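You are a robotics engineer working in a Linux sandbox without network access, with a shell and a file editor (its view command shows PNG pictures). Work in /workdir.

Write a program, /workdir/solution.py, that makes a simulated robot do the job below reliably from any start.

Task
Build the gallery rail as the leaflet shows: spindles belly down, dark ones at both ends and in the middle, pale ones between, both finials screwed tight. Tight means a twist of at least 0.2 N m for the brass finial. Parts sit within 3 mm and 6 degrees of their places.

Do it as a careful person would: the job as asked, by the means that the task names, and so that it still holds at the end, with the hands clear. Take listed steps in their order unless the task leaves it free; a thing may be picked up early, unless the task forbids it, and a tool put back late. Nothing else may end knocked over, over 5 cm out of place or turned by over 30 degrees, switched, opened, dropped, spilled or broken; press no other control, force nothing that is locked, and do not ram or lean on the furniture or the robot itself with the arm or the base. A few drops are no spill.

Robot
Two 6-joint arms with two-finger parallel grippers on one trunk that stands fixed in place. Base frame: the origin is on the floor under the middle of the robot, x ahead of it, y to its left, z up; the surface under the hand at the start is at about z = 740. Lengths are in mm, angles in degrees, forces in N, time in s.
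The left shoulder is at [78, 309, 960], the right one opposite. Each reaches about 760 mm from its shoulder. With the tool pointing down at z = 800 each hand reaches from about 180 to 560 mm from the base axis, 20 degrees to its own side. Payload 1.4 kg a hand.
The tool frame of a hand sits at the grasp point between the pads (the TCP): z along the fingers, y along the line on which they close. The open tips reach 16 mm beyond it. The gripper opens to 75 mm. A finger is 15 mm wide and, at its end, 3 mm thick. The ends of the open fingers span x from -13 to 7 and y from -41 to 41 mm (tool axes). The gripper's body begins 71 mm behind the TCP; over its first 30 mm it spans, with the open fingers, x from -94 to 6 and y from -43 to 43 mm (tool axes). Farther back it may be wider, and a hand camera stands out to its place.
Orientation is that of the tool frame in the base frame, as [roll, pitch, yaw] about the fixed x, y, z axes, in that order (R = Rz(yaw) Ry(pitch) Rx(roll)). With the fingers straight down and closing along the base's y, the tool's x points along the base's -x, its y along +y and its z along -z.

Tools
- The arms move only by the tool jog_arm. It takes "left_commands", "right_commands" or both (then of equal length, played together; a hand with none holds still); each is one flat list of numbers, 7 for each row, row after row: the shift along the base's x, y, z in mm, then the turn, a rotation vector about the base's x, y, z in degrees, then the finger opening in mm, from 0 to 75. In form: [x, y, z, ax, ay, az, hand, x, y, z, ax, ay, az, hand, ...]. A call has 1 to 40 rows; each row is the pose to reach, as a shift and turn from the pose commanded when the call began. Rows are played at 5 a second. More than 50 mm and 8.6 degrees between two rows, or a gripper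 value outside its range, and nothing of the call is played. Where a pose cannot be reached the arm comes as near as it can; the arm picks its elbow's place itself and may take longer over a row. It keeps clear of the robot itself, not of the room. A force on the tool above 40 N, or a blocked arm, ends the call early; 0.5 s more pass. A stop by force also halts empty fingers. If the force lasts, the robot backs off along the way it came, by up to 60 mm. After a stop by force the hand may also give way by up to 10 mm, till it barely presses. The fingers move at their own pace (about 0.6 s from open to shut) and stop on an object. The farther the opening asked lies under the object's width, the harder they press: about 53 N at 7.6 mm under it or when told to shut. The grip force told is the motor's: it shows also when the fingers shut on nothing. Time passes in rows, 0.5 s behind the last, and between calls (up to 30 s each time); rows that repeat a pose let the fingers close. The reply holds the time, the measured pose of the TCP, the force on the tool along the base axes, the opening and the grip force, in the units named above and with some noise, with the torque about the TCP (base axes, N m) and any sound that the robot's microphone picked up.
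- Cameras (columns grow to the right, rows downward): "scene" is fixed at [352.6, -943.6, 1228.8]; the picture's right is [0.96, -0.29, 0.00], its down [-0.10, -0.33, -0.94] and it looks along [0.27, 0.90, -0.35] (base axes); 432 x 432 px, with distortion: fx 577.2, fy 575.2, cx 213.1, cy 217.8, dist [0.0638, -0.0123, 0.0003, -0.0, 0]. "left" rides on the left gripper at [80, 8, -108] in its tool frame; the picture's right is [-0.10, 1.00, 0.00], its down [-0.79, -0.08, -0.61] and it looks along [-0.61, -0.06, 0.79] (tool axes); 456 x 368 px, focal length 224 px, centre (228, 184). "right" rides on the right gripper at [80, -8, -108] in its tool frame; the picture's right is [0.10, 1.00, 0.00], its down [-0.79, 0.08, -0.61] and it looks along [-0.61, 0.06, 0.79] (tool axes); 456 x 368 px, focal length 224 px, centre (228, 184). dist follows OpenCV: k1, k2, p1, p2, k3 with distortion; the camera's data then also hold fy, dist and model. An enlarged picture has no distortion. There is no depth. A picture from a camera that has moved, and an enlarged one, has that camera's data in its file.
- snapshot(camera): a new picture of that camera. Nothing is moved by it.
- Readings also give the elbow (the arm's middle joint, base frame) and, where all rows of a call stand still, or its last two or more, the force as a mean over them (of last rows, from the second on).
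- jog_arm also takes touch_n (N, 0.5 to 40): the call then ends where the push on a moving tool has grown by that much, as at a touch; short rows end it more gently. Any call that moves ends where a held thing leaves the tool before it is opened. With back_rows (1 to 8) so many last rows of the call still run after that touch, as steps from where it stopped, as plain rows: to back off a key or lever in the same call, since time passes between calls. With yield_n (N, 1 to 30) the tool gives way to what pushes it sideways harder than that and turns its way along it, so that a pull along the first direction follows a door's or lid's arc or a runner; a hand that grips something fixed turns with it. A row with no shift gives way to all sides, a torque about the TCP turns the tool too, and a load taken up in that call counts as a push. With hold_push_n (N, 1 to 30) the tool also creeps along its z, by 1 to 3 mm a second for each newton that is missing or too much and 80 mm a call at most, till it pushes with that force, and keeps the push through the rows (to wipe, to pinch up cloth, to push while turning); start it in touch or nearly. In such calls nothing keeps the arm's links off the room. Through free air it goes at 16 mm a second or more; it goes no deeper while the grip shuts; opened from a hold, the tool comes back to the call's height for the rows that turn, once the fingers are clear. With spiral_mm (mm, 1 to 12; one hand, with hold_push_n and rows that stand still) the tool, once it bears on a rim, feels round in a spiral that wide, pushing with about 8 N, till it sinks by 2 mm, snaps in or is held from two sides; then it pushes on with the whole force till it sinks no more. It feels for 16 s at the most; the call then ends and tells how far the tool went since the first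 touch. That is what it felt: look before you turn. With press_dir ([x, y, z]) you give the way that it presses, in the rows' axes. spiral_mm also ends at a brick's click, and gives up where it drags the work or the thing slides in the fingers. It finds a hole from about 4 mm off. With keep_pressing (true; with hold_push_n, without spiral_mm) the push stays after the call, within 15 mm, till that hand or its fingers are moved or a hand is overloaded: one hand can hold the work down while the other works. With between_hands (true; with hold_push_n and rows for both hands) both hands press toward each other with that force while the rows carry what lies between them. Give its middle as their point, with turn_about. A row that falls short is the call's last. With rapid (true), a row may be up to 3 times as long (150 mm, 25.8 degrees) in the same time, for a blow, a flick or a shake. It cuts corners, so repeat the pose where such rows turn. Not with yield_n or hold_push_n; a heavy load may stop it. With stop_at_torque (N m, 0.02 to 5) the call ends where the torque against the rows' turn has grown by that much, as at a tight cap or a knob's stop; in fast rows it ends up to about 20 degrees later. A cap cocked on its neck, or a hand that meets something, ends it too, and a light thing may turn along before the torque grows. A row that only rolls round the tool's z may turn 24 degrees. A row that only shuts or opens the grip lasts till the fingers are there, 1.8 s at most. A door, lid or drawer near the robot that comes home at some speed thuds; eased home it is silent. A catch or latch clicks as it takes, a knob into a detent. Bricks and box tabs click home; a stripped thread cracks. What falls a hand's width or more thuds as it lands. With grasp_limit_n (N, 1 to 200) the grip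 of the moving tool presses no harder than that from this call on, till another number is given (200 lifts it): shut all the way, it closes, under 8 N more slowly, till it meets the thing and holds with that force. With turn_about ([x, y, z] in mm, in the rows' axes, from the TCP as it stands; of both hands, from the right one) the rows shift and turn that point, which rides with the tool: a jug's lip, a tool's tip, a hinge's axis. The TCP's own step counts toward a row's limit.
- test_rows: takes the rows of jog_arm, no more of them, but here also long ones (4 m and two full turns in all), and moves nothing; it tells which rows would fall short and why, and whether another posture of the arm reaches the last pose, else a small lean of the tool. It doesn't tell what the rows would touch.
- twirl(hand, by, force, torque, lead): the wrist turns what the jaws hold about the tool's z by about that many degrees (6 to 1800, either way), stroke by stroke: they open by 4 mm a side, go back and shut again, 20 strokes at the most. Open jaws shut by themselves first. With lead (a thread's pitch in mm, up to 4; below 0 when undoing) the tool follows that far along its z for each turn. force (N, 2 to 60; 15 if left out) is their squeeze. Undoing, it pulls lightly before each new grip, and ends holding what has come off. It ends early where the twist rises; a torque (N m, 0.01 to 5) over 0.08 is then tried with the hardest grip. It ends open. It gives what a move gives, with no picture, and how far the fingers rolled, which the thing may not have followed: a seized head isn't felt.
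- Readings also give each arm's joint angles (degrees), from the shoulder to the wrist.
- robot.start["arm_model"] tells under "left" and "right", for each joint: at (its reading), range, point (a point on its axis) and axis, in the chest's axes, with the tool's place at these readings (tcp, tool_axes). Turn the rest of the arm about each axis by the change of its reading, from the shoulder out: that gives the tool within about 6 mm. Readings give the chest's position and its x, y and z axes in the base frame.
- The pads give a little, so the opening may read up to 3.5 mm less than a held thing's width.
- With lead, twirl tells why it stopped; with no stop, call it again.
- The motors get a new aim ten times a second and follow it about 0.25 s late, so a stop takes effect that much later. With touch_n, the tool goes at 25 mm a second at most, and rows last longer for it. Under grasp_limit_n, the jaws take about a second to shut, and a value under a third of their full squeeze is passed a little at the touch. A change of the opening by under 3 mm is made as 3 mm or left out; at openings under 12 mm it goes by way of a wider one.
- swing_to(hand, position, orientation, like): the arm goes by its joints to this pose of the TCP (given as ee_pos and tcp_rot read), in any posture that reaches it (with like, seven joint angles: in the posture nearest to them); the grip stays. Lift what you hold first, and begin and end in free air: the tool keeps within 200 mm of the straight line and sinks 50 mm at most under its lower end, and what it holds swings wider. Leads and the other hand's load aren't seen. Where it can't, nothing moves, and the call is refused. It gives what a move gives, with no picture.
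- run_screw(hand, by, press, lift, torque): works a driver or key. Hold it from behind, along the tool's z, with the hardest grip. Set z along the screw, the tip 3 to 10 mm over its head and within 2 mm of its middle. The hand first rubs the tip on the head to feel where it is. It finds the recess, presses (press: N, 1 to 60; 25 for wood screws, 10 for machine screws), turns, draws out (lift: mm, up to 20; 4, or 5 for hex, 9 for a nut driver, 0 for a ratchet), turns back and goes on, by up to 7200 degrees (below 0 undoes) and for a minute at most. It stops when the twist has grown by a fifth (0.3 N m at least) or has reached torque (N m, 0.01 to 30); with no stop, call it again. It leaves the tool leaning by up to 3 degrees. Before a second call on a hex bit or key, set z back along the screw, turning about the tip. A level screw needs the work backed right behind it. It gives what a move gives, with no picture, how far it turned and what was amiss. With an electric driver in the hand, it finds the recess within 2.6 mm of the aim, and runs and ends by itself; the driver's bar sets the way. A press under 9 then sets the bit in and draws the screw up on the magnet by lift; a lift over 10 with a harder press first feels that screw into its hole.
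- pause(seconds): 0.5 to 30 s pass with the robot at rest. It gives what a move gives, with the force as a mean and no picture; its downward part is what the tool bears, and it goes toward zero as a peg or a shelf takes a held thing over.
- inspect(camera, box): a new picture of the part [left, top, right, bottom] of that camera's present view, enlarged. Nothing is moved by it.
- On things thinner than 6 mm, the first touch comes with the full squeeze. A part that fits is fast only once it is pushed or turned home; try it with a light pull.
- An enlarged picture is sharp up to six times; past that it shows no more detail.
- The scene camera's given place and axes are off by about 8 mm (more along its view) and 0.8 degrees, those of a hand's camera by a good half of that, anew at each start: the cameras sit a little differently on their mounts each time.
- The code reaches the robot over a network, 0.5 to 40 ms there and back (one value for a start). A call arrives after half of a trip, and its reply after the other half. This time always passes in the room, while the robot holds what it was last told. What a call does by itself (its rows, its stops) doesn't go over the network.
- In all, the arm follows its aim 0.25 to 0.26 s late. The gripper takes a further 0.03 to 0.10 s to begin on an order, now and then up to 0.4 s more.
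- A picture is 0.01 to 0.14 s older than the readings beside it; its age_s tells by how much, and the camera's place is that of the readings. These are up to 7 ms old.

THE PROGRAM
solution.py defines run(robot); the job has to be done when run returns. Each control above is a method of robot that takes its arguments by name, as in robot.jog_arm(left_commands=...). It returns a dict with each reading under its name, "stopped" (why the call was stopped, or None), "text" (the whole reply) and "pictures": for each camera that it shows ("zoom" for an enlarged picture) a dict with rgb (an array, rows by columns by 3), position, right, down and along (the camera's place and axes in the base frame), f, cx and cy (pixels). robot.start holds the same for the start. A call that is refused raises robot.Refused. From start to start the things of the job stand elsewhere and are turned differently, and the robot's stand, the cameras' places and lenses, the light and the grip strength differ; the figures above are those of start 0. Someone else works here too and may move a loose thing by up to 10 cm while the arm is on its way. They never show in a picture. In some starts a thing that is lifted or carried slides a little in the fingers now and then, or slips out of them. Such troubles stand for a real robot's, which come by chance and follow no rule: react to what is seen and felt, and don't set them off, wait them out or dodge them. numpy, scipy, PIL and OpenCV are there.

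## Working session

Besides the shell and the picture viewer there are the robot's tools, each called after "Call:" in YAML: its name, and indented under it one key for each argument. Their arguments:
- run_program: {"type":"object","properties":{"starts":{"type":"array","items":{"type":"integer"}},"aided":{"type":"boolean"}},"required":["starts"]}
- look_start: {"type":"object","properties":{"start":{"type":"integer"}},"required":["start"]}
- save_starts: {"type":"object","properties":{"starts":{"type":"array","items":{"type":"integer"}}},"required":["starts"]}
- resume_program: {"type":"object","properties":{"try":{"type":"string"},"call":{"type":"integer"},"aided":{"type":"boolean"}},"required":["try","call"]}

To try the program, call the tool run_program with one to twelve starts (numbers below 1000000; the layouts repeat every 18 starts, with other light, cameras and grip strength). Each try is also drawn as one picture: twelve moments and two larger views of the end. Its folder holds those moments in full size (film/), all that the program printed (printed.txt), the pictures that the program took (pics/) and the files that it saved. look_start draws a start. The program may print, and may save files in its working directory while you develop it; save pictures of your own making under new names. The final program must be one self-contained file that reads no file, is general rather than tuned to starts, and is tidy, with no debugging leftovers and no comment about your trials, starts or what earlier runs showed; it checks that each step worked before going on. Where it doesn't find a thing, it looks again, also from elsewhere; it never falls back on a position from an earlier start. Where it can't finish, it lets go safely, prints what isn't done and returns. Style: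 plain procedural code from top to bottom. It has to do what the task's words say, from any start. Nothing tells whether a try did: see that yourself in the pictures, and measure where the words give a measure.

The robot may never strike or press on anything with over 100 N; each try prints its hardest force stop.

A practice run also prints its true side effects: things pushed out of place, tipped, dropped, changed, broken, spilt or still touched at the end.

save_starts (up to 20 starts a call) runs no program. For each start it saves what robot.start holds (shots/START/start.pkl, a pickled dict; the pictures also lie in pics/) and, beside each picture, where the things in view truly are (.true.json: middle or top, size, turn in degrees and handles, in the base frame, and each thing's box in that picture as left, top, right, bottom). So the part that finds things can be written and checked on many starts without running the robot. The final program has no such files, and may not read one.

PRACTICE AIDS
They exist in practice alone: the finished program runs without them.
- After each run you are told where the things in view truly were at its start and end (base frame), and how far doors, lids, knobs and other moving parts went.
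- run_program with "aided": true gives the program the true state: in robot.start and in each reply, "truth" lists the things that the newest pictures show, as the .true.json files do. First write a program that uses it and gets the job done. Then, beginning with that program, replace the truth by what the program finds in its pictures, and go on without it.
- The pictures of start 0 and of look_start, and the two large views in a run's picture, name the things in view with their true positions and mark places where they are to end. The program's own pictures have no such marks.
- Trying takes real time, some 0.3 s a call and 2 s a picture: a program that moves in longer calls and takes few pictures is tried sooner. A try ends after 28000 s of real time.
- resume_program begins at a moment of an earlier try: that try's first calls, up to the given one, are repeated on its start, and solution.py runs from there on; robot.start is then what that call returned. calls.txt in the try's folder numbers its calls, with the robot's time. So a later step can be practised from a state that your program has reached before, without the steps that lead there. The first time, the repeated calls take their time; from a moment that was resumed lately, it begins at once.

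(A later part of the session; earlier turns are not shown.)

```bash
cd /workdir && cat src/00_head.py src/10_geom.py src/20_edges.py
```

```text
"""Builds the gallery rail: posts, spindles, top rail and finials, in the leaflet's order.

The arms' readings are off by some degrees, so each arm is first calibrated on the holes of the
two rails. All parts are then found, gripped and set in by fitting their outlines to pictures
from the hand cameras. Lengths are in mm, angles in degrees; a pose is (position, rotation).
"""
import itertools

import cv2
import numpy as np
from scipy import ndimage
from scipy.spatial.transform import Rotation

# ---------------------------------------------------------------- the kit and the robot

TABLE = 740.0
RAIL_LENGTH = 470.0
PITCH = 430.0 / 9
ROD_AT = 215.0
ROD_TOP = 855.0
SOCKETS = (np.arange(8) - 3.5) * PITCH
PATTERN = ["dark", "pale", "pale", "dark", "dark", "pale", "pale", "dark"]
BLOCK_SLOTS = (np.arange(4) - 1.5) * 44.0
TENON = 12.0
RAILS = ("bottom", "top")
# Length, width and height of the boards, and the places and radii of their holes.
BOARD = {"bottom": (RAIL_LENGTH, 50.0, 19.0), "top": (RAIL_LENGTH, 32.0, 14.0), "block": (180.0, 56.0, 22.0)}
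HOLES = {"bottom": [(s, 4.3) for s in SOCKETS],
         "top": [(-ROD_AT, 3.5)] + [(s, 4.3) for s in SOCKETS] + [(ROD_AT, 3.5)],
         "block": []}
# Turned parts as (height, radius) from the lower end up.
PROFILE = {
    "spindle": [(0, 2.2), (2, 4), (12, 4), (12, 8), (20, 8), (23, 5.5), (32, 9), (36, 9), (56, 4.8), (61, 4.8),
                (63.3, 6.8), (64.7, 6.8), (67, 4.8), (70, 7), (82, 7), (82, 4), (92, 4), (94, 2.2)],
    "post": [(0, 12), (16, 12), (22, 9.5), (27, 12), (43, 12), (48, 9.5), (54, 12), (70, 12)],
    "finial": [(0, 8.5), (12.5, 8.5), (16.8, 12.5), (27, 12.5), (35, 2.5)],
    "rod": [(0, 3), (95, 3), (96, 2)]}

# At what height a part is gripped, and its radius there.
GRIP_AT = {"spindle": 77.0, "post": 52.0, "finial": 23.0}
GRIP_RADIUS = {"spindle": 7.0, "post": 12.0, "finial": 13.0}
COLOUR = {"bottom": "red", "top": "red", "post": "red", "dark": "red", "pale": "tan", "block": "tan", "finial": "brass"}
# The part of the table that is searched, in cells, and the share of an outline that proves a thing.
CELL = 3.0
PLAN = np.array(np.meshgrid(np.arange(170, 880, CELL), np.arange(-640, 640, CELL), indexing="ij"))
GOOD_FIT = 0.45

HANDS = ("left", "right")
SIDE = {"left": 1, "right": -1}
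JOINTS = [0, 1, 3, 4, 5, 6]
LINK_MASS = [1.47, 0.98, 0.47, 0.4, 0.7]
# Half the backlash of the first joint and of the wrist's middle joint.
BASE_PLAY, WRIST_PLAY = 0.07, 0.12
# A finger's outline as (tool z, thickness, reach toward the tool's -x).
FINGER = [(15.5, 2.9, 4), (6, 4.6, 11), (-12, 7.6, 20), (-30, 15, 36), (-48, 23, 62), (-62, 23, 94)]
# The gripper's body, the wrist and the camera, as boxes (low corner, high corner) in the tool's frame.
HAND_BOXES = np.array([[[-94, -62, -105], [8, 62, -62]], [[-94, -50, -215], [8, 50, -105]],
                       [[0, -24, -150], [100, 24, -92]]], float)
# Nothing on the table reaches up to this height.
CLEAR = 868.0
UP = np.array([0.0, 0.0, 1.0])
ZERO = np.zeros(3)


class Trouble(Exception):
    """A step that can't be finished."""


# ---------------------------------------------------------------- geometry and kinematics

def turn(vector):
    return cv2.Rodrigues(np.radians(np.asarray(vector, float)))[0]


def turn_vector(rotation):
    return Rotation.from_matrix(rotation).as_rotvec(degrees=True)


def unit(v):
    return v / (np.linalg.norm(v, axis=-1, keepdims=True) + 1e-12)


def yawed(angle):
    return turn([0, 0, angle])


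def heading(v):
    return np.degrees(np.arctan2(v[1], v[0]))


def wrap(angle, period=360):
    return (angle + period / 2) % period - period / 2


def tool_rotation(yaw, pitch):
    """Fingers down, then leant forward by pitch, with 'forward' at the heading yaw."""
    return yawed(yaw) @ turn([0, -pitch, 0]) @ np.diag([-1.0, 1.0, -1.0])


def shortest_turn(a, b):
    """The rotation that takes the direction a to the direction b."""
    axis = np.cross(a, b)
    return turn(unit(axis) * np.degrees(np.arctan2(np.linalg.norm(axis), a @ b)))


def compose(a, b):
    return a[0] + a[1] @ b[0], a[1] @ b[1]


def inverse(a):
    return -a[1].T @ a[0], a[1].T


def shifted(pose, shift):
    return pose[0] + np.asarray(shift, float), pose[1]


def read_arm(start, hand):
    """The arm's model, its camera's mount and its still unknown errors."""
    model, picture = start["arm_model"][hand], start["pictures"][hand]
    chest = np.array(start["chest position"], float)
    tool = np.array(model["tcp"]) + chest, Rotation.from_matrix(np.array(model["tool_axes"]).T).as_matrix()
    return {"at": np.array(model["at"])[JOINTS], "range": np.array(model["range"])[JOINTS], "tool": tool,
            "points": np.array(model["point"])[JOINTS] + chest, "axes": unit(np.array(model["axis"])[JOINTS]),
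            "mount": compose(inverse(tool), picture_pose(picture)), "errors": ERROR_MEAN.copy()}


def picture_pose(picture):
    axes = np.array([picture["right"], picture["down"], picture["along"]], float).T
    return np.array(picture["position"], float), Rotation.from_matrix(axes).as_matrix()


def forward(arm, q):
    """The tool's pose and each joint's point and axis at the joint angles q."""
    shift, rotation, points, axes = ZERO, np.eye(3), [], []
    for point, axis, angle in zip(arm["points"], arm["axes"], q - arm["at"]):
        points.append(shift + rotation @ point)
        axes.append(rotation @ axis)
        step = turn(axis * angle)
        shift, rotation = shift + rotation @ (point - step @ point), rotation @ step
    return compose((shift, rotation), arm["tool"]), np.array(points), np.array(axes)


def solve_joints(arm, pose, q=None):
    """The joint angles for a pose, and how far they fall short of it."""
    q = np.array(arm["at"] if q is None else q, float)
    for _ in range(40):
        (p, rotation), points, axes = forward(arm, q)
        miss = np.r_[pose[0] - p, 3 * turn_vector(pose[1] @ rotation.T)]
        jacobian = np.vstack([np.radians(np.cross(axes, p - points)).T, 3 * axes.T])
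        step = np.linalg.solve(jacobian.T @ jacobian + 0.02 * np.eye(6), jacobian.T @ miss)
        new = np.clip(q + step * min(1, 25 / (np.abs(step).max() + 1e-9)), *arm["range"].T)
        if np.abs(new - q).max() < 0.002:
            break
        q = new
    return q, np.linalg.norm(miss)


# An arm's errors: 6 joint offsets, 4 sags per N m, the base's shift and tilt, the camera's shift and turn.
ERROR_MEAN = np.r_[np.zeros(6), 0.06, 0.05, 0.35, 0.5, np.zeros(11)]
ERROR_SPREAD = np.r_[1, 1.2, 1.2, 3.5, 3, 3, 0.04, 0.06, 0.15, 0.4, 15, 6, 4, 0.3, 0.3, 4, 4, 4, 0.5, 0.5, 0.5]


def gravity_torques(arm, q):
    (_, rotation), points, axes = forward(arm, q)
    centres = np.array([(points[1] + points[2]) / 2, (points[2] + points[3]) / 2, points[3], points[4],
                        points[5] + 50 * rotation[:, 2]])
    weights = np.outer(LINK_MASS, -0.00981 * UP)
    return np.array([np.cross(centres[i - 1:] - points[i], weights[i - 1:]).sum(0) @ axes[i] for i in range(1, 5)])


def joint_errors(arm, q):
    torques = gravity_torques(arm, q)
    return arm["errors"][:6] + np.r_[0, arm["errors"][6:10] * torques, 0] + np.eye(6)[4] * WRIST_PLAY * np.tanh(torques[3] / 0.03)


def base_error(arm):
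    tilt = turn(np.r_[arm["errors"][13:15], 0])
    return arm["errors"][10:13] + arm["points"][0] - tilt @ arm["points"][0], tilt


def true_tool(arm, q):
    """Where the tool truly is when its motors read q."""
    return compose(base_error(arm), forward(arm, q + joint_errors(arm, q))[0])


def true_mount(arm):
    return compose(arm["mount"], (arm["errors"][15:18], turn(arm["errors"][18:21])))


def joints_for(arm, pose, q=None):
    """The motor angles that bring the tool truly to a pose, and their room to the joints' ends."""
    free = dict(arm, range=arm["range"] + [-8, 8])
    q, miss = solve_joints(free, compose(inverse(base_error(arm)), pose), q)
    q = q - joint_errors(arm, q - joint_errors(arm, q))
    low, high = arm["range"].T + [[0, 0, 22, 0, 0, 0], [0, 0, 0, 0, 0, 0]]
    return q, min((q - low).min(), (high - q).min()) if miss < 0.3 else -10 - miss


# ---------------------------------------------------------------- outlines and edge fitting

def project(view, points):
    """Pixel places of points, and their depths."""
    local = (points - view["camera"][0]) @ view["camera"][1]
    depth = np.maximum(local[..., 2:], 1.0)
    return local[..., :2] / depth * view["f"] + view["centre"], depth[..., 0]


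def on_plane(view, pixels, height):
    """Where the rays through these pixels meet a level plane."""
    rays = np.c_[(pixels - view["centre"]) / view["f"], np.ones(len(pixels))] @ view["camera"][1].T
    return view["camera"][0] + rays * ((height - view["camera"][0][2]) / np.minimum(rays[:, 2], -1e-3))[:, None]


def sample(image, pixels):
    """Bilinear values of an image at pixel places; zero outside it."""
    flat = pixels.reshape(-1, 2).astype(np.float32)
    grid = np.pad(flat, ((0, -len(flat) % 256 or 256), (0, 0))).reshape(-1, 256, 2)
    values = cv2.remap(image, grid, None, cv2.INTER_LINEAR)
    return values.reshape(-1, *image.shape[2:])[:len(flat)].reshape(*pixels.shape[:-1], *image.shape[2:])


def finger_corners(gap, side):
    return np.array([[x, side * (gap / 2 + y), z] for z, thick, reach in FINGER
                     for x, y in ((6, 0), (6, thick), (-reach, 0), (-reach, 0.6 * thick))])


def free_mask(view):
    """1 where the picture isn't covered by the gripper itself."""
    if "free" not in view:
        mask = np.ones(view["rgb"].shape[:2], np.uint8)
        solids = [np.array(list(itertools.product((-94, 9), (-64, 64), (-130, -61))), float)]
        for side in (-1, 1):
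            corners = finger_corners(view["gap"], side)
            solids += [corners[i:i + 8] for i in range(0, len(corners) - 4, 4)]
        for solid in solids:
            pixels = project(view, view["tool"][0] + solid @ view["tool"][1].T)[0]
            cv2.fillConvexPoly(mask, cv2.convexHull(np.clip(pixels, -9000, 9000).round().astype(np.int32)), 0)
        grow = 2 * int(1 + view["f"] / 250) + 1
        view["free"] = cv2.erode(mask, np.ones((grow, grow), np.uint8), borderValue=0).astype(np.float32)
    return view["free"]


def edge_tensor(view, blur):
    """Products of the colour gradients (xx, xy, yy), weighing hue more than shade."""
    if ("edges", blur) not in view:
        log = np.log(cv2.GaussianBlur(view["rgb"].astype(np.float32), (0, 0), blur) + 20)
        colour = np.dstack([1.6 * (log[..., 0] - log[..., 2]), 2 * (log[..., 0] - log[..., 1]), log.mean(2)])
        dx, dy = (cv2.Scharr(colour, -1, *way, scale=(blur + 0.5) / 32) for way in ((1, 0), (0, 1)))
        view["edges", blur] = np.dstack([(dx * dx).sum(2), (dx * dy).sum(2), (dy * dy).sum(2)])
    return view["edges", blur]


def edge_response(view, blur, pixels, normals):
    """The strength of the edge across each normal, and how much (0 to 1) it looks like an outline."""
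    xx, xy, yy = np.moveaxis(sample(edge_tensor(view, blur), pixels), -1, 0)
    nx, ny = normals[..., 0], normals[..., 1]
    across = np.maximum(xx * nx * nx + 2 * xy * nx * ny + yy * ny * ny, 0)
    return np.sqrt(across), across / (across + 5 * np.maximum(xx + yy - across, 0) + 0.03 ** 2)


def turned_outline(kind, eye):
    """Points and tangents of a turned part's outline, seen from eye; all in the part's own frame."""
    profile = np.array(PROFILE[kind], float)
    closed = np.vstack([[profile[0, 0], 0], profile, [profile[-1, 0], 0]])
    away, toward = np.hypot(eye[0], eye[1]) + 1e-6, np.arctan2(eye[1], eye[0])
    dh, dr = np.diff(closed, axis=0).T
    grazing = (closed[:-1, 1] * dh + dr * (eye[2] - closed[:-1, 0])) / (away * np.maximum(dh, 1e-6))
    angles = np.arccos(np.clip(grazing, -1, 1))
    rows = []
    for i, (h, r) in enumerate(closed[:-1]):
        if abs(grazing[i]) < 1:
            count = max(1, int(np.hypot(dh[i], dr[i]) / 1.2))
            rows += [(h + t * dh[i], r + t * dr[i], angles[i], dh[i], dr[i], 0) for t in (np.arange(count) + 0.5) / count]
        if i and dh[i - 1] * dr[i] < dh[i] * dr[i - 1]:
            count = int(abs(angles[i] - angles[i - 1]) * r / 0.8 + 0.5)
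            rows += [(h, r, angles[i - 1] + (k + 0.5) / count * (angles[i] - angles[i - 1]), 0, 0, 1) for k in range(count)]
    h, r, angle, up, out, around = np.tile(np.array(rows), (2, 1)).T
    angle = toward + angle * np.repeat([1, -1], len(rows))
    cos, sin = np.cos(angle), np.sin(angle)
    points = np.c_[r * cos, r * sin, h]
    tangents = unit(np.c_[out * cos - around * sin, out * sin + around * cos, up])
    seen = ~hidden_by_turned(kind, points, eye, -0.12)
    return points[seen], tangents[seen]


def hidden_by_turned(kind, points, eye, grow):
    """Whether a turned part, grown by some mm, lies between points and the eye (in the part's frame)."""
    heights, radii = np.array(PROFILE[kind], float).T
    rays = unit(eye - points)
    nearest = np.clip(-(points[:, :2] * rays[:, :2]).sum(1) / ((rays[:, :2] ** 2).sum(1) + 1e-9), 0, 300)
    steps = np.maximum(nearest[:, None] + np.arange(-30, 40, 1.5), 0.7)
    path = points[:, None] + steps[..., None] * rays[:, None]
    radius = np.interp(path[..., 2], heights + 1e-6 * np.arange(len(heights)), radii + grow, -1, -1)
    return (np.hypot(path[..., 0], path[..., 1]) < radius).any(1)


def board_outline(kind, eye):
    """Points and tangents of a board's top edges, its upright corners and the rims of its holes."""
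    length, width, height = BOARD[kind]
    corners = np.array([[1, 1, 0], [-1, 1, 0], [-1, -1, 0], [1, -1, 0]]) * [length / 2, width / 2, 0]
    lines, facing = [], []
    for a, b in zip(corners, np.roll(corners, -1, 0)):
        lines.append((a + height * UP, b + height * UP))
        facing.append((eye - a) @ unit(a + b) > 0)
    lines += [(a, a + height * UP) for i, a in enumerate(corners) if facing[i] != facing[i - 1]]
    points, tangents = [], []
    for a, b in lines:
        size = np.linalg.norm(b - a)
        count = int(size / (4 if size > 100 else 2))
        points.append(a + np.outer((np.arange(count) + 0.5) / count, b - a))
        tangents.append(np.tile(unit(b - a), (count, 1)))
    angle = np.linspace(0, 2 * np.pi, 20, endpoint=False)
    for place, radius in HOLES[kind]:
        points.append(np.c_[place + radius * np.cos(angle), radius * np.sin(angle), np.full(20, height)])
        tangents.append(np.c_[-np.sin(angle), np.cos(angle), np.zeros(20)])
    return np.vstack(points), np.vstack(tangents)


def fingertip_outline(side):
    """Points and tangents along the end of a fully open finger, in the tool's frame."""
    corners = np.array([[5, 44.1, -6], [5, 40.3, 15.5], [5, 38.0, 15.5], [5, 36.6, 10]]) * [1, side, 1]
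    lines = [(a, b, (np.arange(n) + 1) / (n + 1)) for a, b, n in zip(corners, corners[1:], (24, 7, 6))]
    return (np.vstack([a + np.outer(t, b - a) for a, b, t in lines]),
            np.vstack([np.tile(unit(b - a), (len(t), 1)) for a, b, t in lines]))


def hidden_by(kind, pose, points, eye):
    """Whether a part at a pose lies between points and the eye."""
    points, eye = (points - pose[0]) @ pose[1], (eye - pose[0]) @ pose[1]
    if kind in PROFILE:
        return hidden_by_turned(kind, points, eye, 1.0)
    length, width, height = BOARD[kind]
    ends = [(np.array(corner) - points) / (eye - points + 1e-9)
            for corner in ([-length / 2 - 1, -width / 2 - 1, 0], [length / 2 + 1, width / 2 + 1, height])]
    enter, leave = np.minimum(*ends).max(1), np.maximum(*ends).min(1)
    return (enter < leave) & (leave > 0.01) & (enter < 1)


def visible_outline(view, kind, pose, others):
    """The outline's points that the view shows, and the outline's normals there in the picture."""
    eye = view["camera"][0]
    if kind in (-1, 1):
        points, tangents = fingertip_outline(kind)
    else:
        points, tangents = (turned_outline if kind in PROFILE else board_outline)(kind, (eye - pose[0]) @ pose[1])
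    points, tangents = pose[0] + points @ pose[1].T, tangents @ pose[1].T
    pixels, depth = project(view, points)
    seen = (depth > 20) & ((sample(free_mask(view), pixels) > 0.9) | (kind in (-1, 1)))
    for other, other_pose in others:
        if seen.any():
            seen[seen] = ~hidden_by(other, other_pose, points[seen], eye)
    along = unit(project(view, points + 0.1 * tangents)[0] - pixels)
    return points[seen], np.c_[along[:, 1], -along[:, 0]][seen]


def slide(direction, spread, search=0):
    """A freedom of a fitted part: a shift, with its expected size and the range that is searched."""
    return {"shift": np.asarray(direction, float), "axis": ZERO, "about": ZERO, "spread": spread, "search": search}


def swivel(axis, about, spread, search=0):
    """A freedom of a fitted part: a turn about a point."""
    return {"shift": ZERO, "axis": np.asarray(axis, float), "about": about, "spread": spread, "search": search}


def displaced(pose, freedoms, amounts):
    for freedom, amount in zip(freedoms[::-1], amounts[::-1]):
        rotation = turn(freedom["axis"] * amount)
        pose = compose((freedom["shift"] * amount + freedom["about"] - rotation @ freedom["about"], rotation), pose)
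    return pose


def motions(points, freedoms, amounts):
    """How each point moves for one unit of each freedom."""
    shift = sum(f["shift"] * a for f, a in zip(freedoms, amounts))
    return np.array([f["shift"] + np.radians(np.cross(f["axis"], points - f["about"] - shift)) for f in freedoms])


def search_outline(views, kind, pose, freedoms, others):
    """The amounts of the freedoms, out of a grid, at which the outline lies best on edges."""
    none = np.zeros(len(freedoms))
    parts = [(view, *visible_outline(view, kind, pose, others)) for view in views]
    parts = [(view, points[::1 + len(points) // 150], normals[::1 + len(points) // 150])
             for view, points, normals in parts if len(points) > 3]
    if not parts:
        return none
    rates = np.max([np.linalg.norm(project(view, points + motions(points, freedoms, none))[0]
                                   - project(view, points)[0], axis=2).mean(1) for view, points, _ in parts], axis=0)
    ranges = np.array([f["search"] for f in freedoms], float)
    step = 2.5
    while np.prod(2 * np.ceil(ranges * rates / step) + 1) > 6000:
        step *= 1.2
    grid = np.array(list(itertools.product(*[np.linspace(-r, r, 2 * int(np.ceil(r * rate / step)) + 1)
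                                             for r, rate in zip(ranges, rates)])))
    score = 0
    for view, points, normals in parts:
        pixels = project(view, points + np.tensordot(grid, motions(points, freedoms, none), 1))[0]
        score = score + edge_response(view, max(1.5, round(step / 2)), pixels, normals)[1].sum(1)
    return grid[np.argmax(score * (1 - 0.04 * ((grid / (ranges + 1e-9)) ** 2).sum(1)))]


def edge_offsets(view, pixels, normals, reach):
    """For each outline point the way to the best edge along its normal, and that edge's quality."""
    offsets = np.arange(-reach, reach + 0.1, 0.5)
    strength, quality = edge_response(view, 1.0, pixels[:, None] + offsets[:, None] * normals[:, None], normals[:, None])
    peak = (strength[:, 1:-1] >= strength[:, :-2]) & (strength[:, 1:-1] > strength[:, 2:])
    merit = peak * (quality * np.sqrt(strength) * np.exp(-0.5 * (offsets / (0.7 * reach)) ** 2))[:, 1:-1]
    rows, best = np.arange(len(pixels)), merit.argmax(1) + 1
    low, mid, high = (strength[rows, np.clip(best + k, 0, len(offsets) - 1)] for k in (-2, 0, 2))
    between = np.clip(0.5 * (low - high) / np.minimum(low - 2 * mid + high, -1e-9), -0.5, 0.5)
    return offsets[best] + between, quality[rows, best] * (merit.max(1) > 0)


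def fit_outline(views, kind, pose, freedoms, others=()):
    """Fits a part to the views' edges. Gives its pose, the share of its outline found, and the points found."""
    amounts = search_outline(views, kind, pose, freedoms, others)
    prior = np.diag([f["spread"] ** -2.0 for f in freedoms])
    found = total = 0
    for reach in (7, 5, 4, 3, 3, 2.5, 2.5):
        normal, right, found, total = prior.copy(), -prior @ amounts, 0, 0
        for view in views:
            points, normals = visible_outline(view, kind, displaced(pose, freedoms, amounts), others)
            if len(points):
                pixels = project(view, points)[0]
                offsets, quality = edge_offsets(view, pixels, normals, reach)
                rates = ((project(view, points + 0.01 * motions(points, freedoms, amounts))[0] - pixels) * normals).sum(2) * 100
                weights = quality / (1 + (offsets / (0.3 * reach)) ** 2) ** 2
                normal += (rates * weights) @ rates.T
                right += (rates * weights) @ offsets
                found, total = found + ((quality > 0.4) & (np.abs(offsets) < 1.5)).sum(), total + len(points)
        amounts = amounts + np.linalg.solve(normal, right)
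    return displaced(pose, freedoms, amounts), found / max(total, 1), found
```

```bash
cd /workdir && cat src/30_motion.py src/40_calib.py
```

```text
# ---------------------------------------------------------------- moving and looking

def note(job, reply):
    """Keeps a reply's readings, and follows how far each arm lags in the backlash of its first joint."""
    before = {hand: read_joints(job, hand)[0] for hand in HANDS}
    job["reading"].update(reply)
    for hand in HANDS:
        job["lag"][hand] = np.clip(job["lag"][hand] + before[hand] - read_joints(job, hand)[0], -BASE_PLAY, BASE_PLAY)
    return reply


def read_pose(job, hand):
    return (np.array(job["reading"][hand + "_ee_pos"], float),
            Rotation.from_euler("xyz", job["reading"][hand + "_tcp_rot"], degrees=True).as_matrix())


def read_joints(job, hand, pose=None):
    rough = np.array(job["reading"][hand + "_joint angles"], float)[JOINTS]
    return solve_joints(job["arm"][hand], pose or read_pose(job, hand), rough)[0]


def link_joints(job, hand, pose=None):
    return read_joints(job, hand, pose) + np.eye(6)[0] * job["lag"][hand]


def here(job, hand):
    """The tool's true pose."""
    return true_tool(job["arm"][hand], link_joints(job, hand))


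def gap(job, hand):
    return job["reading"][hand + "_finger_gap"]


def play(job, paths, **options):
    """Plays equally long lists of motor poses, one for each moving hand. Tells why it was stopped."""
    for first in range(0, len(next(iter(paths.values()))), 40):
        rows = {}
        for hand, path in paths.items():
            p, rotation = job["command"][hand]
            rows[hand + "_commands"] = [float(x) for pose in path[first:first + 40] for x in
                                        (*(pose[0] - p), *turn_vector(pose[1] @ rotation.T), job["opening"][hand])]
        stopped = note(job, job["robot"].jog_arm(**rows, **options))["stopped"]
        for hand, path in paths.items():
            job["command"][hand] = read_pose(job, hand) if stopped else path[first:first + 40][-1]
        if stopped:
            return stopped
    return None


def motor_pose(job, hand, pose):
    arm = job["arm"][hand]
    return forward(arm, joints_for(arm, pose, read_joints(job, hand))[0])[0]


def line(job, starts, ends, step):
    """Straight paths for the hands between motor poses; the tools turn as their joints would take them."""
    joints = {hand: [solve_joints(job["arm"][hand], pose, read_joints(job, hand))[0] for pose in (starts[hand], ends[hand])]
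              for hand in ends}
    count = int(np.ceil(max(max(np.linalg.norm(ends[hand][0] - starts[hand][0]) / step for hand in ends), 1)))
    while True:
        paths = {}
        for hand, (a, b) in joints.items():
            whole = turn_vector(ends[hand][1] @ starts[hand][1].T)
            wide = np.linalg.norm(whole) > 60 or abs(b[5] - a[5]) > 90
            paths[hand] = [(starts[hand][0] + t * (ends[hand][0] - starts[hand][0]),
                            forward(job["arm"][hand], a + t * (b - a))[0][1] if wide else turn(whole * t) @ starts[hand][1])
                           for t in np.arange(1, count + 1) / count]
        turns = [np.linalg.norm(turn_vector(b[1] @ a[1].T))
                 for hand, path in paths.items() for a, b in zip([starts[hand]] + path, path)]
        if max(turns) < min(8, 2 + step / 4) or count > 150:
            return paths
        count += 1 + count // 8


def move(job, poses, step=40, hold=0, **options):
    """Takes the tools in straight lines to true poses, by some mm a row. Tells why it was stopped."""
    paths = line(job, job["command"], {hand: motor_pose(job, hand, pose) for hand, pose in poses.items()}, step)
    return play(job, {hand: path + path[-1:] * hold for hand, path in paths.items()}, **options)


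def travel(job, poses, step=40):
    """A move through free air; what is left of the way after a stop or a lost aim is made up."""
    for _ in range(3):
        stopped = move(job, poses, step, hold=1)
        astray = [hand for hand in poses if np.linalg.norm(read_pose(job, hand)[0] - job["command"][hand][0]) > 7
                  or np.linalg.norm(turn_vector(read_pose(job, hand)[1] @ job["command"][hand][1].T)) > 1.8]
        if stopped and "force" in stopped:
            raise Trouble("the arm met something on its way")
        if not stopped and not astray:
            return
        for hand in astray:
            job["command"][hand] = read_pose(job, hand)


def set_fingers(job, openings, **options):
    job["opening"].update(openings)
    return play(job, {hand: [job["command"][hand]] * 2 for hand in openings}, **options)


def park_pose(hand):
    return np.array([270.0, SIDE[hand] * 440, 1000]), tool_rotation(SIDE[hand] * 15, 0)


def rise(job, hands, height):
    """Straight up to at least this height."""
    poses = {hand: here(job, hand) for hand in hands}
    if any(pose[0][2] < height - 4 for pose in poses.values()):
        travel(job, {hand: shifted(pose, max(0, height - pose[0][2]) * UP) for hand, pose in poses.items()}, 20)


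def park(job, hands):
    rise(job, hands, 900)
    travel(job, {hand: park_pose(hand) for hand in hands})


def place_view(job, view):
    """Sets a view's true camera and tool poses from the arm's errors as they are known now."""
    arm = job["arm"][view["hand"]]
    view["tool"] = true_tool(arm, view["q"])
    view["camera"] = compose(view["tool"], true_mount(arm))
    return view


def look(job, hand, box=None):
    """A view from a hand's camera, of the whole picture or of a box in it."""
    if box is None:
        picture = job["robot"].snapshot(camera=hand)["pictures"][hand]
    else:
        picture = job["robot"].inspect(camera=hand, box=[int(round(x)) for x in box])["pictures"]["zoom"]
    tool = compose(picture_pose(picture), inverse(job["arm"][hand]["mount"]))
    return place_view(job, {"hand": hand, "rgb": np.asarray(picture["rgb"]), "f": picture["f"], "gap": gap(job, hand),
                            "centre": np.array([picture["cx"], picture["cy"]]) - 0.5, "q": link_joints(job, hand, tool)})


def look_at(job, hand, points, margin):
    """An enlarged view that holds the points with some mm round them."""
    picture = job["robot"].start["pictures"][hand]
    size = np.array(picture["rgb"].shape[1::-1])
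    whole = {"camera": compose(here(job, hand), true_mount(job["arm"][hand])), "f": picture["f"],
             "centre": np.array([picture["cx"], picture["cy"]])}
    pixels, depth = project(whole, np.atleast_2d(points))
    room = (margin * picture["f"] / np.maximum(depth, 40))[:, None]
    low, high = np.clip((pixels - room).min(0), 0, size), np.clip((pixels + room).max(0), 0, size)
    span = size * np.clip(((high - low) / size).max(), 1 / 6, 1)
    low = np.clip((low + high - span) / 2, 0, size - span)
    return look(job, hand, [*low, *(low + span)])


def look_wide(job, hand):
    """The two quarters of the picture that the gripper leaves free, each enlarged."""
    height, width = job["robot"].start["pictures"][hand]["rgb"].shape[:2]
    return [look(job, hand, [left, 0, left + width / 2, height / 2]) for left in (0, width / 2)]


# ---------------------------------------------------------------- colours and holes

def tints(view):
    """Each pixel's log ratios red/green and red/blue, beyond those of the table's top."""
    if "tints" not in view:
        log = np.log(cv2.GaussianBlur(view["rgb"].astype(np.float32), (0, 0), 1.0) + 6)
        ratios = log[..., :1] - log[..., 1:]
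        rows, columns = np.mgrid[4:log.shape[0]:8, 4:log.shape[1]:8].reshape(2, -1)
        ground = on_plane(view, np.c_[columns, rows], TABLE)
        table = (free_mask(view)[rows, columns] > 0) & (np.abs(ground[:, :2] - [460, 0]) < [230, 560]).all(1)
        found = ratios[rows, columns][table | (table.sum() < 60)]
        view["tints"] = ratios - np.median(found[found[:, 1] <= np.percentile(found[:, 1], 75)], axis=0)
    return view["tints"]


def ramp(values, low, high):
    return np.clip((values - low) / (high - low), 0, 1).astype(np.float32)


def colour_map(view, colour):
    """How much (0 to 1) each pixel looks like any wood, the red wood, the blocks' wood or brass."""
    if ("colour", colour) not in view:
        red, warm = np.moveaxis(tints(view), -1, 0)
        ruddy = red - 0.33 * warm
        view["colour", colour] = free_mask(view) * {
            "wood": lambda: ramp(warm, 0.22, 0.4),
            "red": lambda: ramp(warm, 0.3, 0.5) * ramp(ruddy, 0.085, 0.12),
            "tan": lambda: ramp(warm, 0.25, 0.42) * ramp(ruddy, 0.125, 0.095) * ramp(ruddy, -0.04, 0),
            "brass": lambda: ramp(warm, 0.3, 0.55) * ramp(ruddy, 0.005, -0.025)}[colour]()
    return view["colour", colour]


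def find_holes(view):
    """Pixel places of small dark spots with wood all round them."""
    red = cv2.GaussianBlur(view["rgb"][..., 0].astype(np.float32), (0, 0), 0.8)
    ground = cv2.morphologyEx(red, cv2.MORPH_CLOSE, cv2.getStructuringElement(cv2.MORPH_ELLIPSE, (33, 33)))
    labels, _ = ndimage.label(red < 0.65 * ground)
    wood, spots = colour_map(view, "wood"), []
    for label, box in enumerate(ndimage.find_objects(labels), 1):
        if any(part.start < 4 or part.stop > size - 4 for part, size in zip(box, red.shape)):
            continue
        box = tuple(slice(part.start - 4, part.stop + 4) for part in box)
        spot = labels[box] == label
        if not 5 <= spot.sum() < 900:
            continue
        wide = ndimage.binary_dilation(spot, iterations=2)
        ring = ndimage.binary_dilation(wide, iterations=2) & ~wide
        light = np.median(red[box][ring])
        if wood[box][ring].mean() > 0.9 and red[box][spot].min() < 0.58 * light:
            weight = ramp(red[box], 0.85 * light, 0.5 * light) * wide
            spots.append((np.mgrid[box] * weight).sum((1, 2))[::-1] / weight.sum())
    return np.array(spots).reshape(-1, 2)


def board_pose(place):
    """The pose of a board that lies on the table at (x, y, heading)."""
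    return np.array([place[0], place[1], TABLE]), yawed(place[2])


def on_board(kind, pose, along, across=0.0):
    """Points on a board's top."""
    along, across = np.broadcast_arrays(np.asarray(along, float), across)
    return pose[0] + np.stack([along, across, np.full(along.shape, BOARD[kind][2])], -1) @ pose[1].T


def colour_at(views, colour, points):
    """The mean of a colour at points over the views that show them, and whether any does."""
    pixels = [project(view, points)[0] for view in views]
    seen = sum(sample(free_mask(view), p) for view, p in zip(views, pixels))
    return sum(sample(colour_map(view, colour), p) for view, p in zip(views, pixels)) / np.maximum(seen, 0.5), seen > 0.5


def hole_rows(points):
    """Rows of evenly spaced points: for each the points' numbers and their steps along the row."""
    rows = []
    for i, j in itertools.combinations(range(len(points)), 2):
        if not 0.8 < np.linalg.norm(points[j] - points[i]) / PITCH < 1.25 or any({i, j} <= set(r[0]) for r in rows):
            continue
        row = {0: i, 1: j}
        for way in (1, -1):
            for _ in range(9):
                last, before = sorted(row)[::-way][:2]
                pace = (points[row[last]] - points[row[before]]) / abs(last - before)
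                misses = [np.linalg.norm(points - points[row[last]] - n * pace, axis=1) / (2 + 2 * n) for n in (1, 2, 3)]
                n = next((n for n, miss in enumerate(misses) if miss.min() < 1), None)
                if n is None:
                    break
                row[last + way * (n + 1)] = int(misses[n].argmin())
        if len(row) >= 4:
            rows.append((list(row.values()), np.array(list(row))))
    return rows


def hole_rays(views):
    """The rays to the holes that the views from one place show."""
    for view in views:
        if "holes" not in view:
            view["holes"] = find_holes(view)
    return np.vstack([(view["holes"] - view["centre"]) / view["f"] for view in views])


def ray_points(view, rays, height):
    return on_plane(view, rays * view["f"] + view["centre"], height)


def rail_misfit(views, kind, pose, scale):
    """How many points on a rail lack its colour, or beside it have it, and how many points were seen."""
    half, centre = BOARD[kind][1] / 2, on_board(kind, pose, 0)
    along, across = (a.ravel() for a in np.meshgrid(np.arange(-273, 274, 14.0), [-half - 6, -half + 4, half - 4, half + 6]))
    inside = (np.abs(along) < RAIL_LENGTH / 2) & (np.abs(across) < half)
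    points, eye = on_board(kind, pose, along, across), centre + (views[0]["camera"][0] - centre) / scale
    flank = hidden_by(kind, pose, eye + (points - eye) * (eye[2] - TABLE) / (eye[2] - centre[2]), eye) & ~inside
    wood, seen = colour_at(views, "red", centre + (points - centre) * scale)
    return (np.abs(wood - inside) * (seen & ~flank)).sum(), seen.sum()


def name_holes(views):
    """Tells by the rails' ends and widths which holes the views from one place show: {rail: (rays, places along it)}."""
    rays, named = hole_rays(views), {}
    points = ray_points(views[0], rays, TABLE + 16)
    for members, steps in hole_rows(points):
        pace, origin = np.polyfit(steps, points[members], 1)
        if pace[1] < 0:
            pace, steps = -pace, -steps
        guesses = []
        for kind, middle in itertools.product(RAILS, np.arange(steps.max() - 5.5, steps.min() + 5.6)):
            pose = board_pose(np.r_[(origin + middle * pace)[:2], heading(pace)])
            misfit, seen = rail_misfit(views, kind, pose, np.linalg.norm(pace) / PITCH)
            guesses.append((misfit + 4 * (np.abs(steps - middle) > 5).sum(), seen, kind, (steps - middle) * PITCH))
        guesses.sort(key=lambda guess: guess[0])
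        if len(guesses) > 1 and guesses[0][0] < min(0.15 * guesses[0][1], guesses[1][0] - 3):
            _, _, kind, along = guesses[0]
            real = np.abs(along) < HOLES[kind][-1][0] + 1
            if real.sum() > len(named.get(kind, [[]])[0]):
                named[kind] = rays[members][real], along[real]
    return named


def match_holes(views, poses, gate):
    """Like name_holes, but by nearness to where the rails' holes are expected."""
    rays, named = hole_rays(views), {}
    for kind, pose in poses.items():
        along = np.array([place for place, _ in HOLES[kind]])
        holes = on_board(kind, pose, along)
        apart = np.linalg.norm(ray_points(views[0], rays, holes[0, 2])[:, None] - holes, axis=2)
        near = apart.min(1) < gate
        if near.sum() >= 2:
            named[kind] = rays[near], along[apart.argmin(1)[near]]
    return named


# ---------------------------------------------------------------- calibration

def error_motions(arm, view, points):
    """How points seem to move, for the camera, with each of the arm's errors."""
    base = base_error(arm)
    _, pivots, axes = forward(arm, view["q"] + joint_errors(arm, view["q"]))
    pivots, axes = base[0] + pivots @ base[1].T, axes @ base[1].T
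    eye, camera_axes = view["camera"][0], view["camera"][1].T

    def swing(axis, pivot):
        return np.radians(np.cross(axis, points - pivot))

    joints = [swing(axis, pivot) for axis, pivot in zip(axes, pivots)]
    return -np.array(joints + [joints[i + 1] * torque for i, torque in enumerate(gravity_torques(arm, view["q"]))]
                     + [way + 0 * points for way in np.eye(3)] + [swing(axis, pivots[0]) for axis in np.eye(3)[:2]]
                     + [way + 0 * points for way in camera_axes] + [swing(axis, eye) for axis in camera_axes])


def ray_rates(view, points, moves):
    """The rays to points, and their change with each of the moves."""
    local, moves = (points - view["camera"][0]) @ view["camera"][1], moves @ view["camera"][1]
    rays = local[:, :2] / local[:, 2:]
    return rays.ravel(), ((moves[..., :2] - moves[..., 2:] * rays) / local[:, 2:]).reshape(len(moves), -1).T


def solve_errors(job, sightings, places):
    """Adjusts both arms' errors and the rails' places to the holes and fingertips seen. Gives each rail sighting's miss."""
    count = len(ERROR_MEAN)
    first = {"left": 0, "right": count, **{kind: 2 * count + 3 * i for i, kind in enumerate(places)}}
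    spread = np.r_[ERROR_SPREAD, ERROR_SPREAD, [100, 100, 30] * len(places)]
    play_of_joints = np.array([0.03, 0.03, 0.03, 0.04, 0.06, 0.08])
    for softness in (0.1, 0.1, 0.3, 0.5, 0.5, 0.5):
        normal, misses = np.diag(spread ** -2.0), []
        right = np.concatenate([ERROR_MEAN - job["arm"][hand]["errors"] for hand in HANDS] + [ZERO] * len(places)) / spread ** 2
        for number, (view, named) in enumerate(sightings):
            arm, own = job["arm"][view["hand"]], slice(first[view["hand"]], first[view["hand"]] + count)
            place_view(job, view)
            offsets, rates = [], []
            for kind, (rays, where) in named.items():
                points = (on_board(kind, board_pose(places[kind]), where) if kind in RAILS
                          else view["tool"][0] + where @ view["tool"][1].T)
                moves = np.zeros((len(spread), *points.shape))
                moves[own] = error_motions(arm, view, points)
                if kind in RAILS:
                    moves[first[kind]:first[kind] + 2] = np.eye(3)[:2, None]
                    moves[first[kind] + 2] = np.radians(np.cross(UP, points - board_pose(places[kind])[0]))
                else:
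                    moves[own][:15] = 0
                predicted, rate = ray_rates(view, points, moves)
                offsets.append(rays.ravel() - predicted)
                rates.append(rate)
                if kind in RAILS:
                    misses.append((np.median(np.linalg.norm(offsets[-1].reshape(-1, 2), axis=1)), number, kind))
            if named:
                offset, rate = np.concatenate(offsets), np.vstack(rates)
                loose = rate[:, own][:, :6] * play_of_joints
                weight = np.linalg.inv(np.diag(0.0008 ** 2 + (offset * softness) ** 2) + loose @ loose.T)
                normal += rate.T @ weight @ rate
                right += rate.T @ weight @ offset
        step = np.linalg.solve(normal, right)
        for hand in HANDS:
            job["arm"][hand]["errors"] += step[first[hand]:first[hand] + count]
        for kind in places:
            places[kind] = places[kind] + step[first[kind]:first[kind] + 3]
    return misses


def rail_place(view, kind, rays, along):
    pace, middle = np.polyfit(along, ray_points(view, rays, TABLE + BOARD[kind][2]), 1)
    return np.r_[middle[:2], heading(pace)]


def fit_arms(job, stations, tips):
    """Calibrates both arms on the views from all stations. Gives the rails' poses, or None if it didn't work out."""
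    for _ in range(2):
        sightings = [(views[0], name_holes([place_view(job, view) for view in views])) for views in stations]
        while True:
            found = {kind: [rail_place(view, kind, *named[kind]) for view, named in sightings if kind in named] for kind in RAILS}
            places = {kind: np.median(found[kind], axis=0) for kind in RAILS if found[kind]}
            miss, number, kind = max(solve_errors(job, sightings + tips, places), default=(0, 0, None))
            if miss < 0.012:
                break
            del sightings[number][1][kind]
    for gate in (8, 3):
        poses = {kind: board_pose(place) for kind, place in places.items()}
        sightings = [(views[0], match_holes([place_view(job, view) for view in views], poses, gate)) for views in stations]
        solve_errors(job, sightings + tips, places)
    seen = [sum(view["hand"] == hand and bool(named) for view, named in sightings) for hand in HANDS]
    return {kind: board_pose(place) for kind, place in places.items()} if len(places) == 2 and min(seen) >= 6 else None


def see_fingertips(job, hand):
    """Where the camera sees the tips of the open fingers."""
    tips = []
    for side in (-1, 1):
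        tool, tip = here(job, hand), np.array([[5, side * 39.2, 15.5]])
        view = look_at(job, hand, tool[0] + (tip - [0, 0, 6]) @ tool[1].T, 22)
        fitted, share, _ = fit_outline([view], side, view["tool"], [slide(way, 6, 11) for way in view["camera"][1].T[:2]])
        if share > 0.65:
            ray = (project(view, fitted[0] + tip @ fitted[1].T)[0] - view["centre"]) / view["f"]
            tips.append((view, {"finger": (ray, tip)}))
    return tips


# Tool poses (x, y, z, yaw, pitch) of the left hand for looking round; the right hand's are mirrored.
ROUND = [(330, 80, 1000, 0, 20), (300, 130, 1000, 0, 0), (300, 420, 1000, 0, 0), (400, 430, 1000, 0, 22),
         (440, 230, 1000, 0, 22), (430, 400, 970, -65, 22), (420, 170, 970, 55, 22)]
CLOSER = [(480, 130, 930, -80, 12), (420, 60, 910, -20, 0), (430, 120, 920, -25, 45), (510, 200, 920, -50, 32),
          (400, 120, 910, 25, 18)]


def lookout(hand, spot):
    x, y, z, yaw, pitch = spot
    return np.array([x, SIDE[hand] * y, z], float), tool_rotation(SIDE[hand] * yaw, pitch)


def calibrate(job):
    """Finds each arm's errors from pictures of the rails' holes and of its fingertips. Gives the views taken."""
    for lean in (0, 8, -8):
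        stations, tips = [], []
        for hand in HANDS:
            tips += see_fingertips(job, hand)
            for spot in ROUND + CLOSER:
                job["opening"][hand] = 75 if spot in CLOSER[1:3] else 0
                travel(job, {hand: lookout(hand, np.add(spot, [0, 0, 0, lean, 0]))})
                if job["opening"][hand]:
                    set_fingers(job, {hand: 75})
                    tips += see_fingertips(job, hand)
                stations.append(look_wide(job, hand))
            job["opening"][hand] = 75
            park(job, [hand])
        job["rails"] = fit_arms(job, stations, tips)
        if job["rails"]:
            return [place_view(job, view) for views in stations for view in views]
        for hand in HANDS:
            job["arm"][hand]["errors"] = ERROR_MEAN.copy()
    raise Trouble("the two rails weren't found")
```

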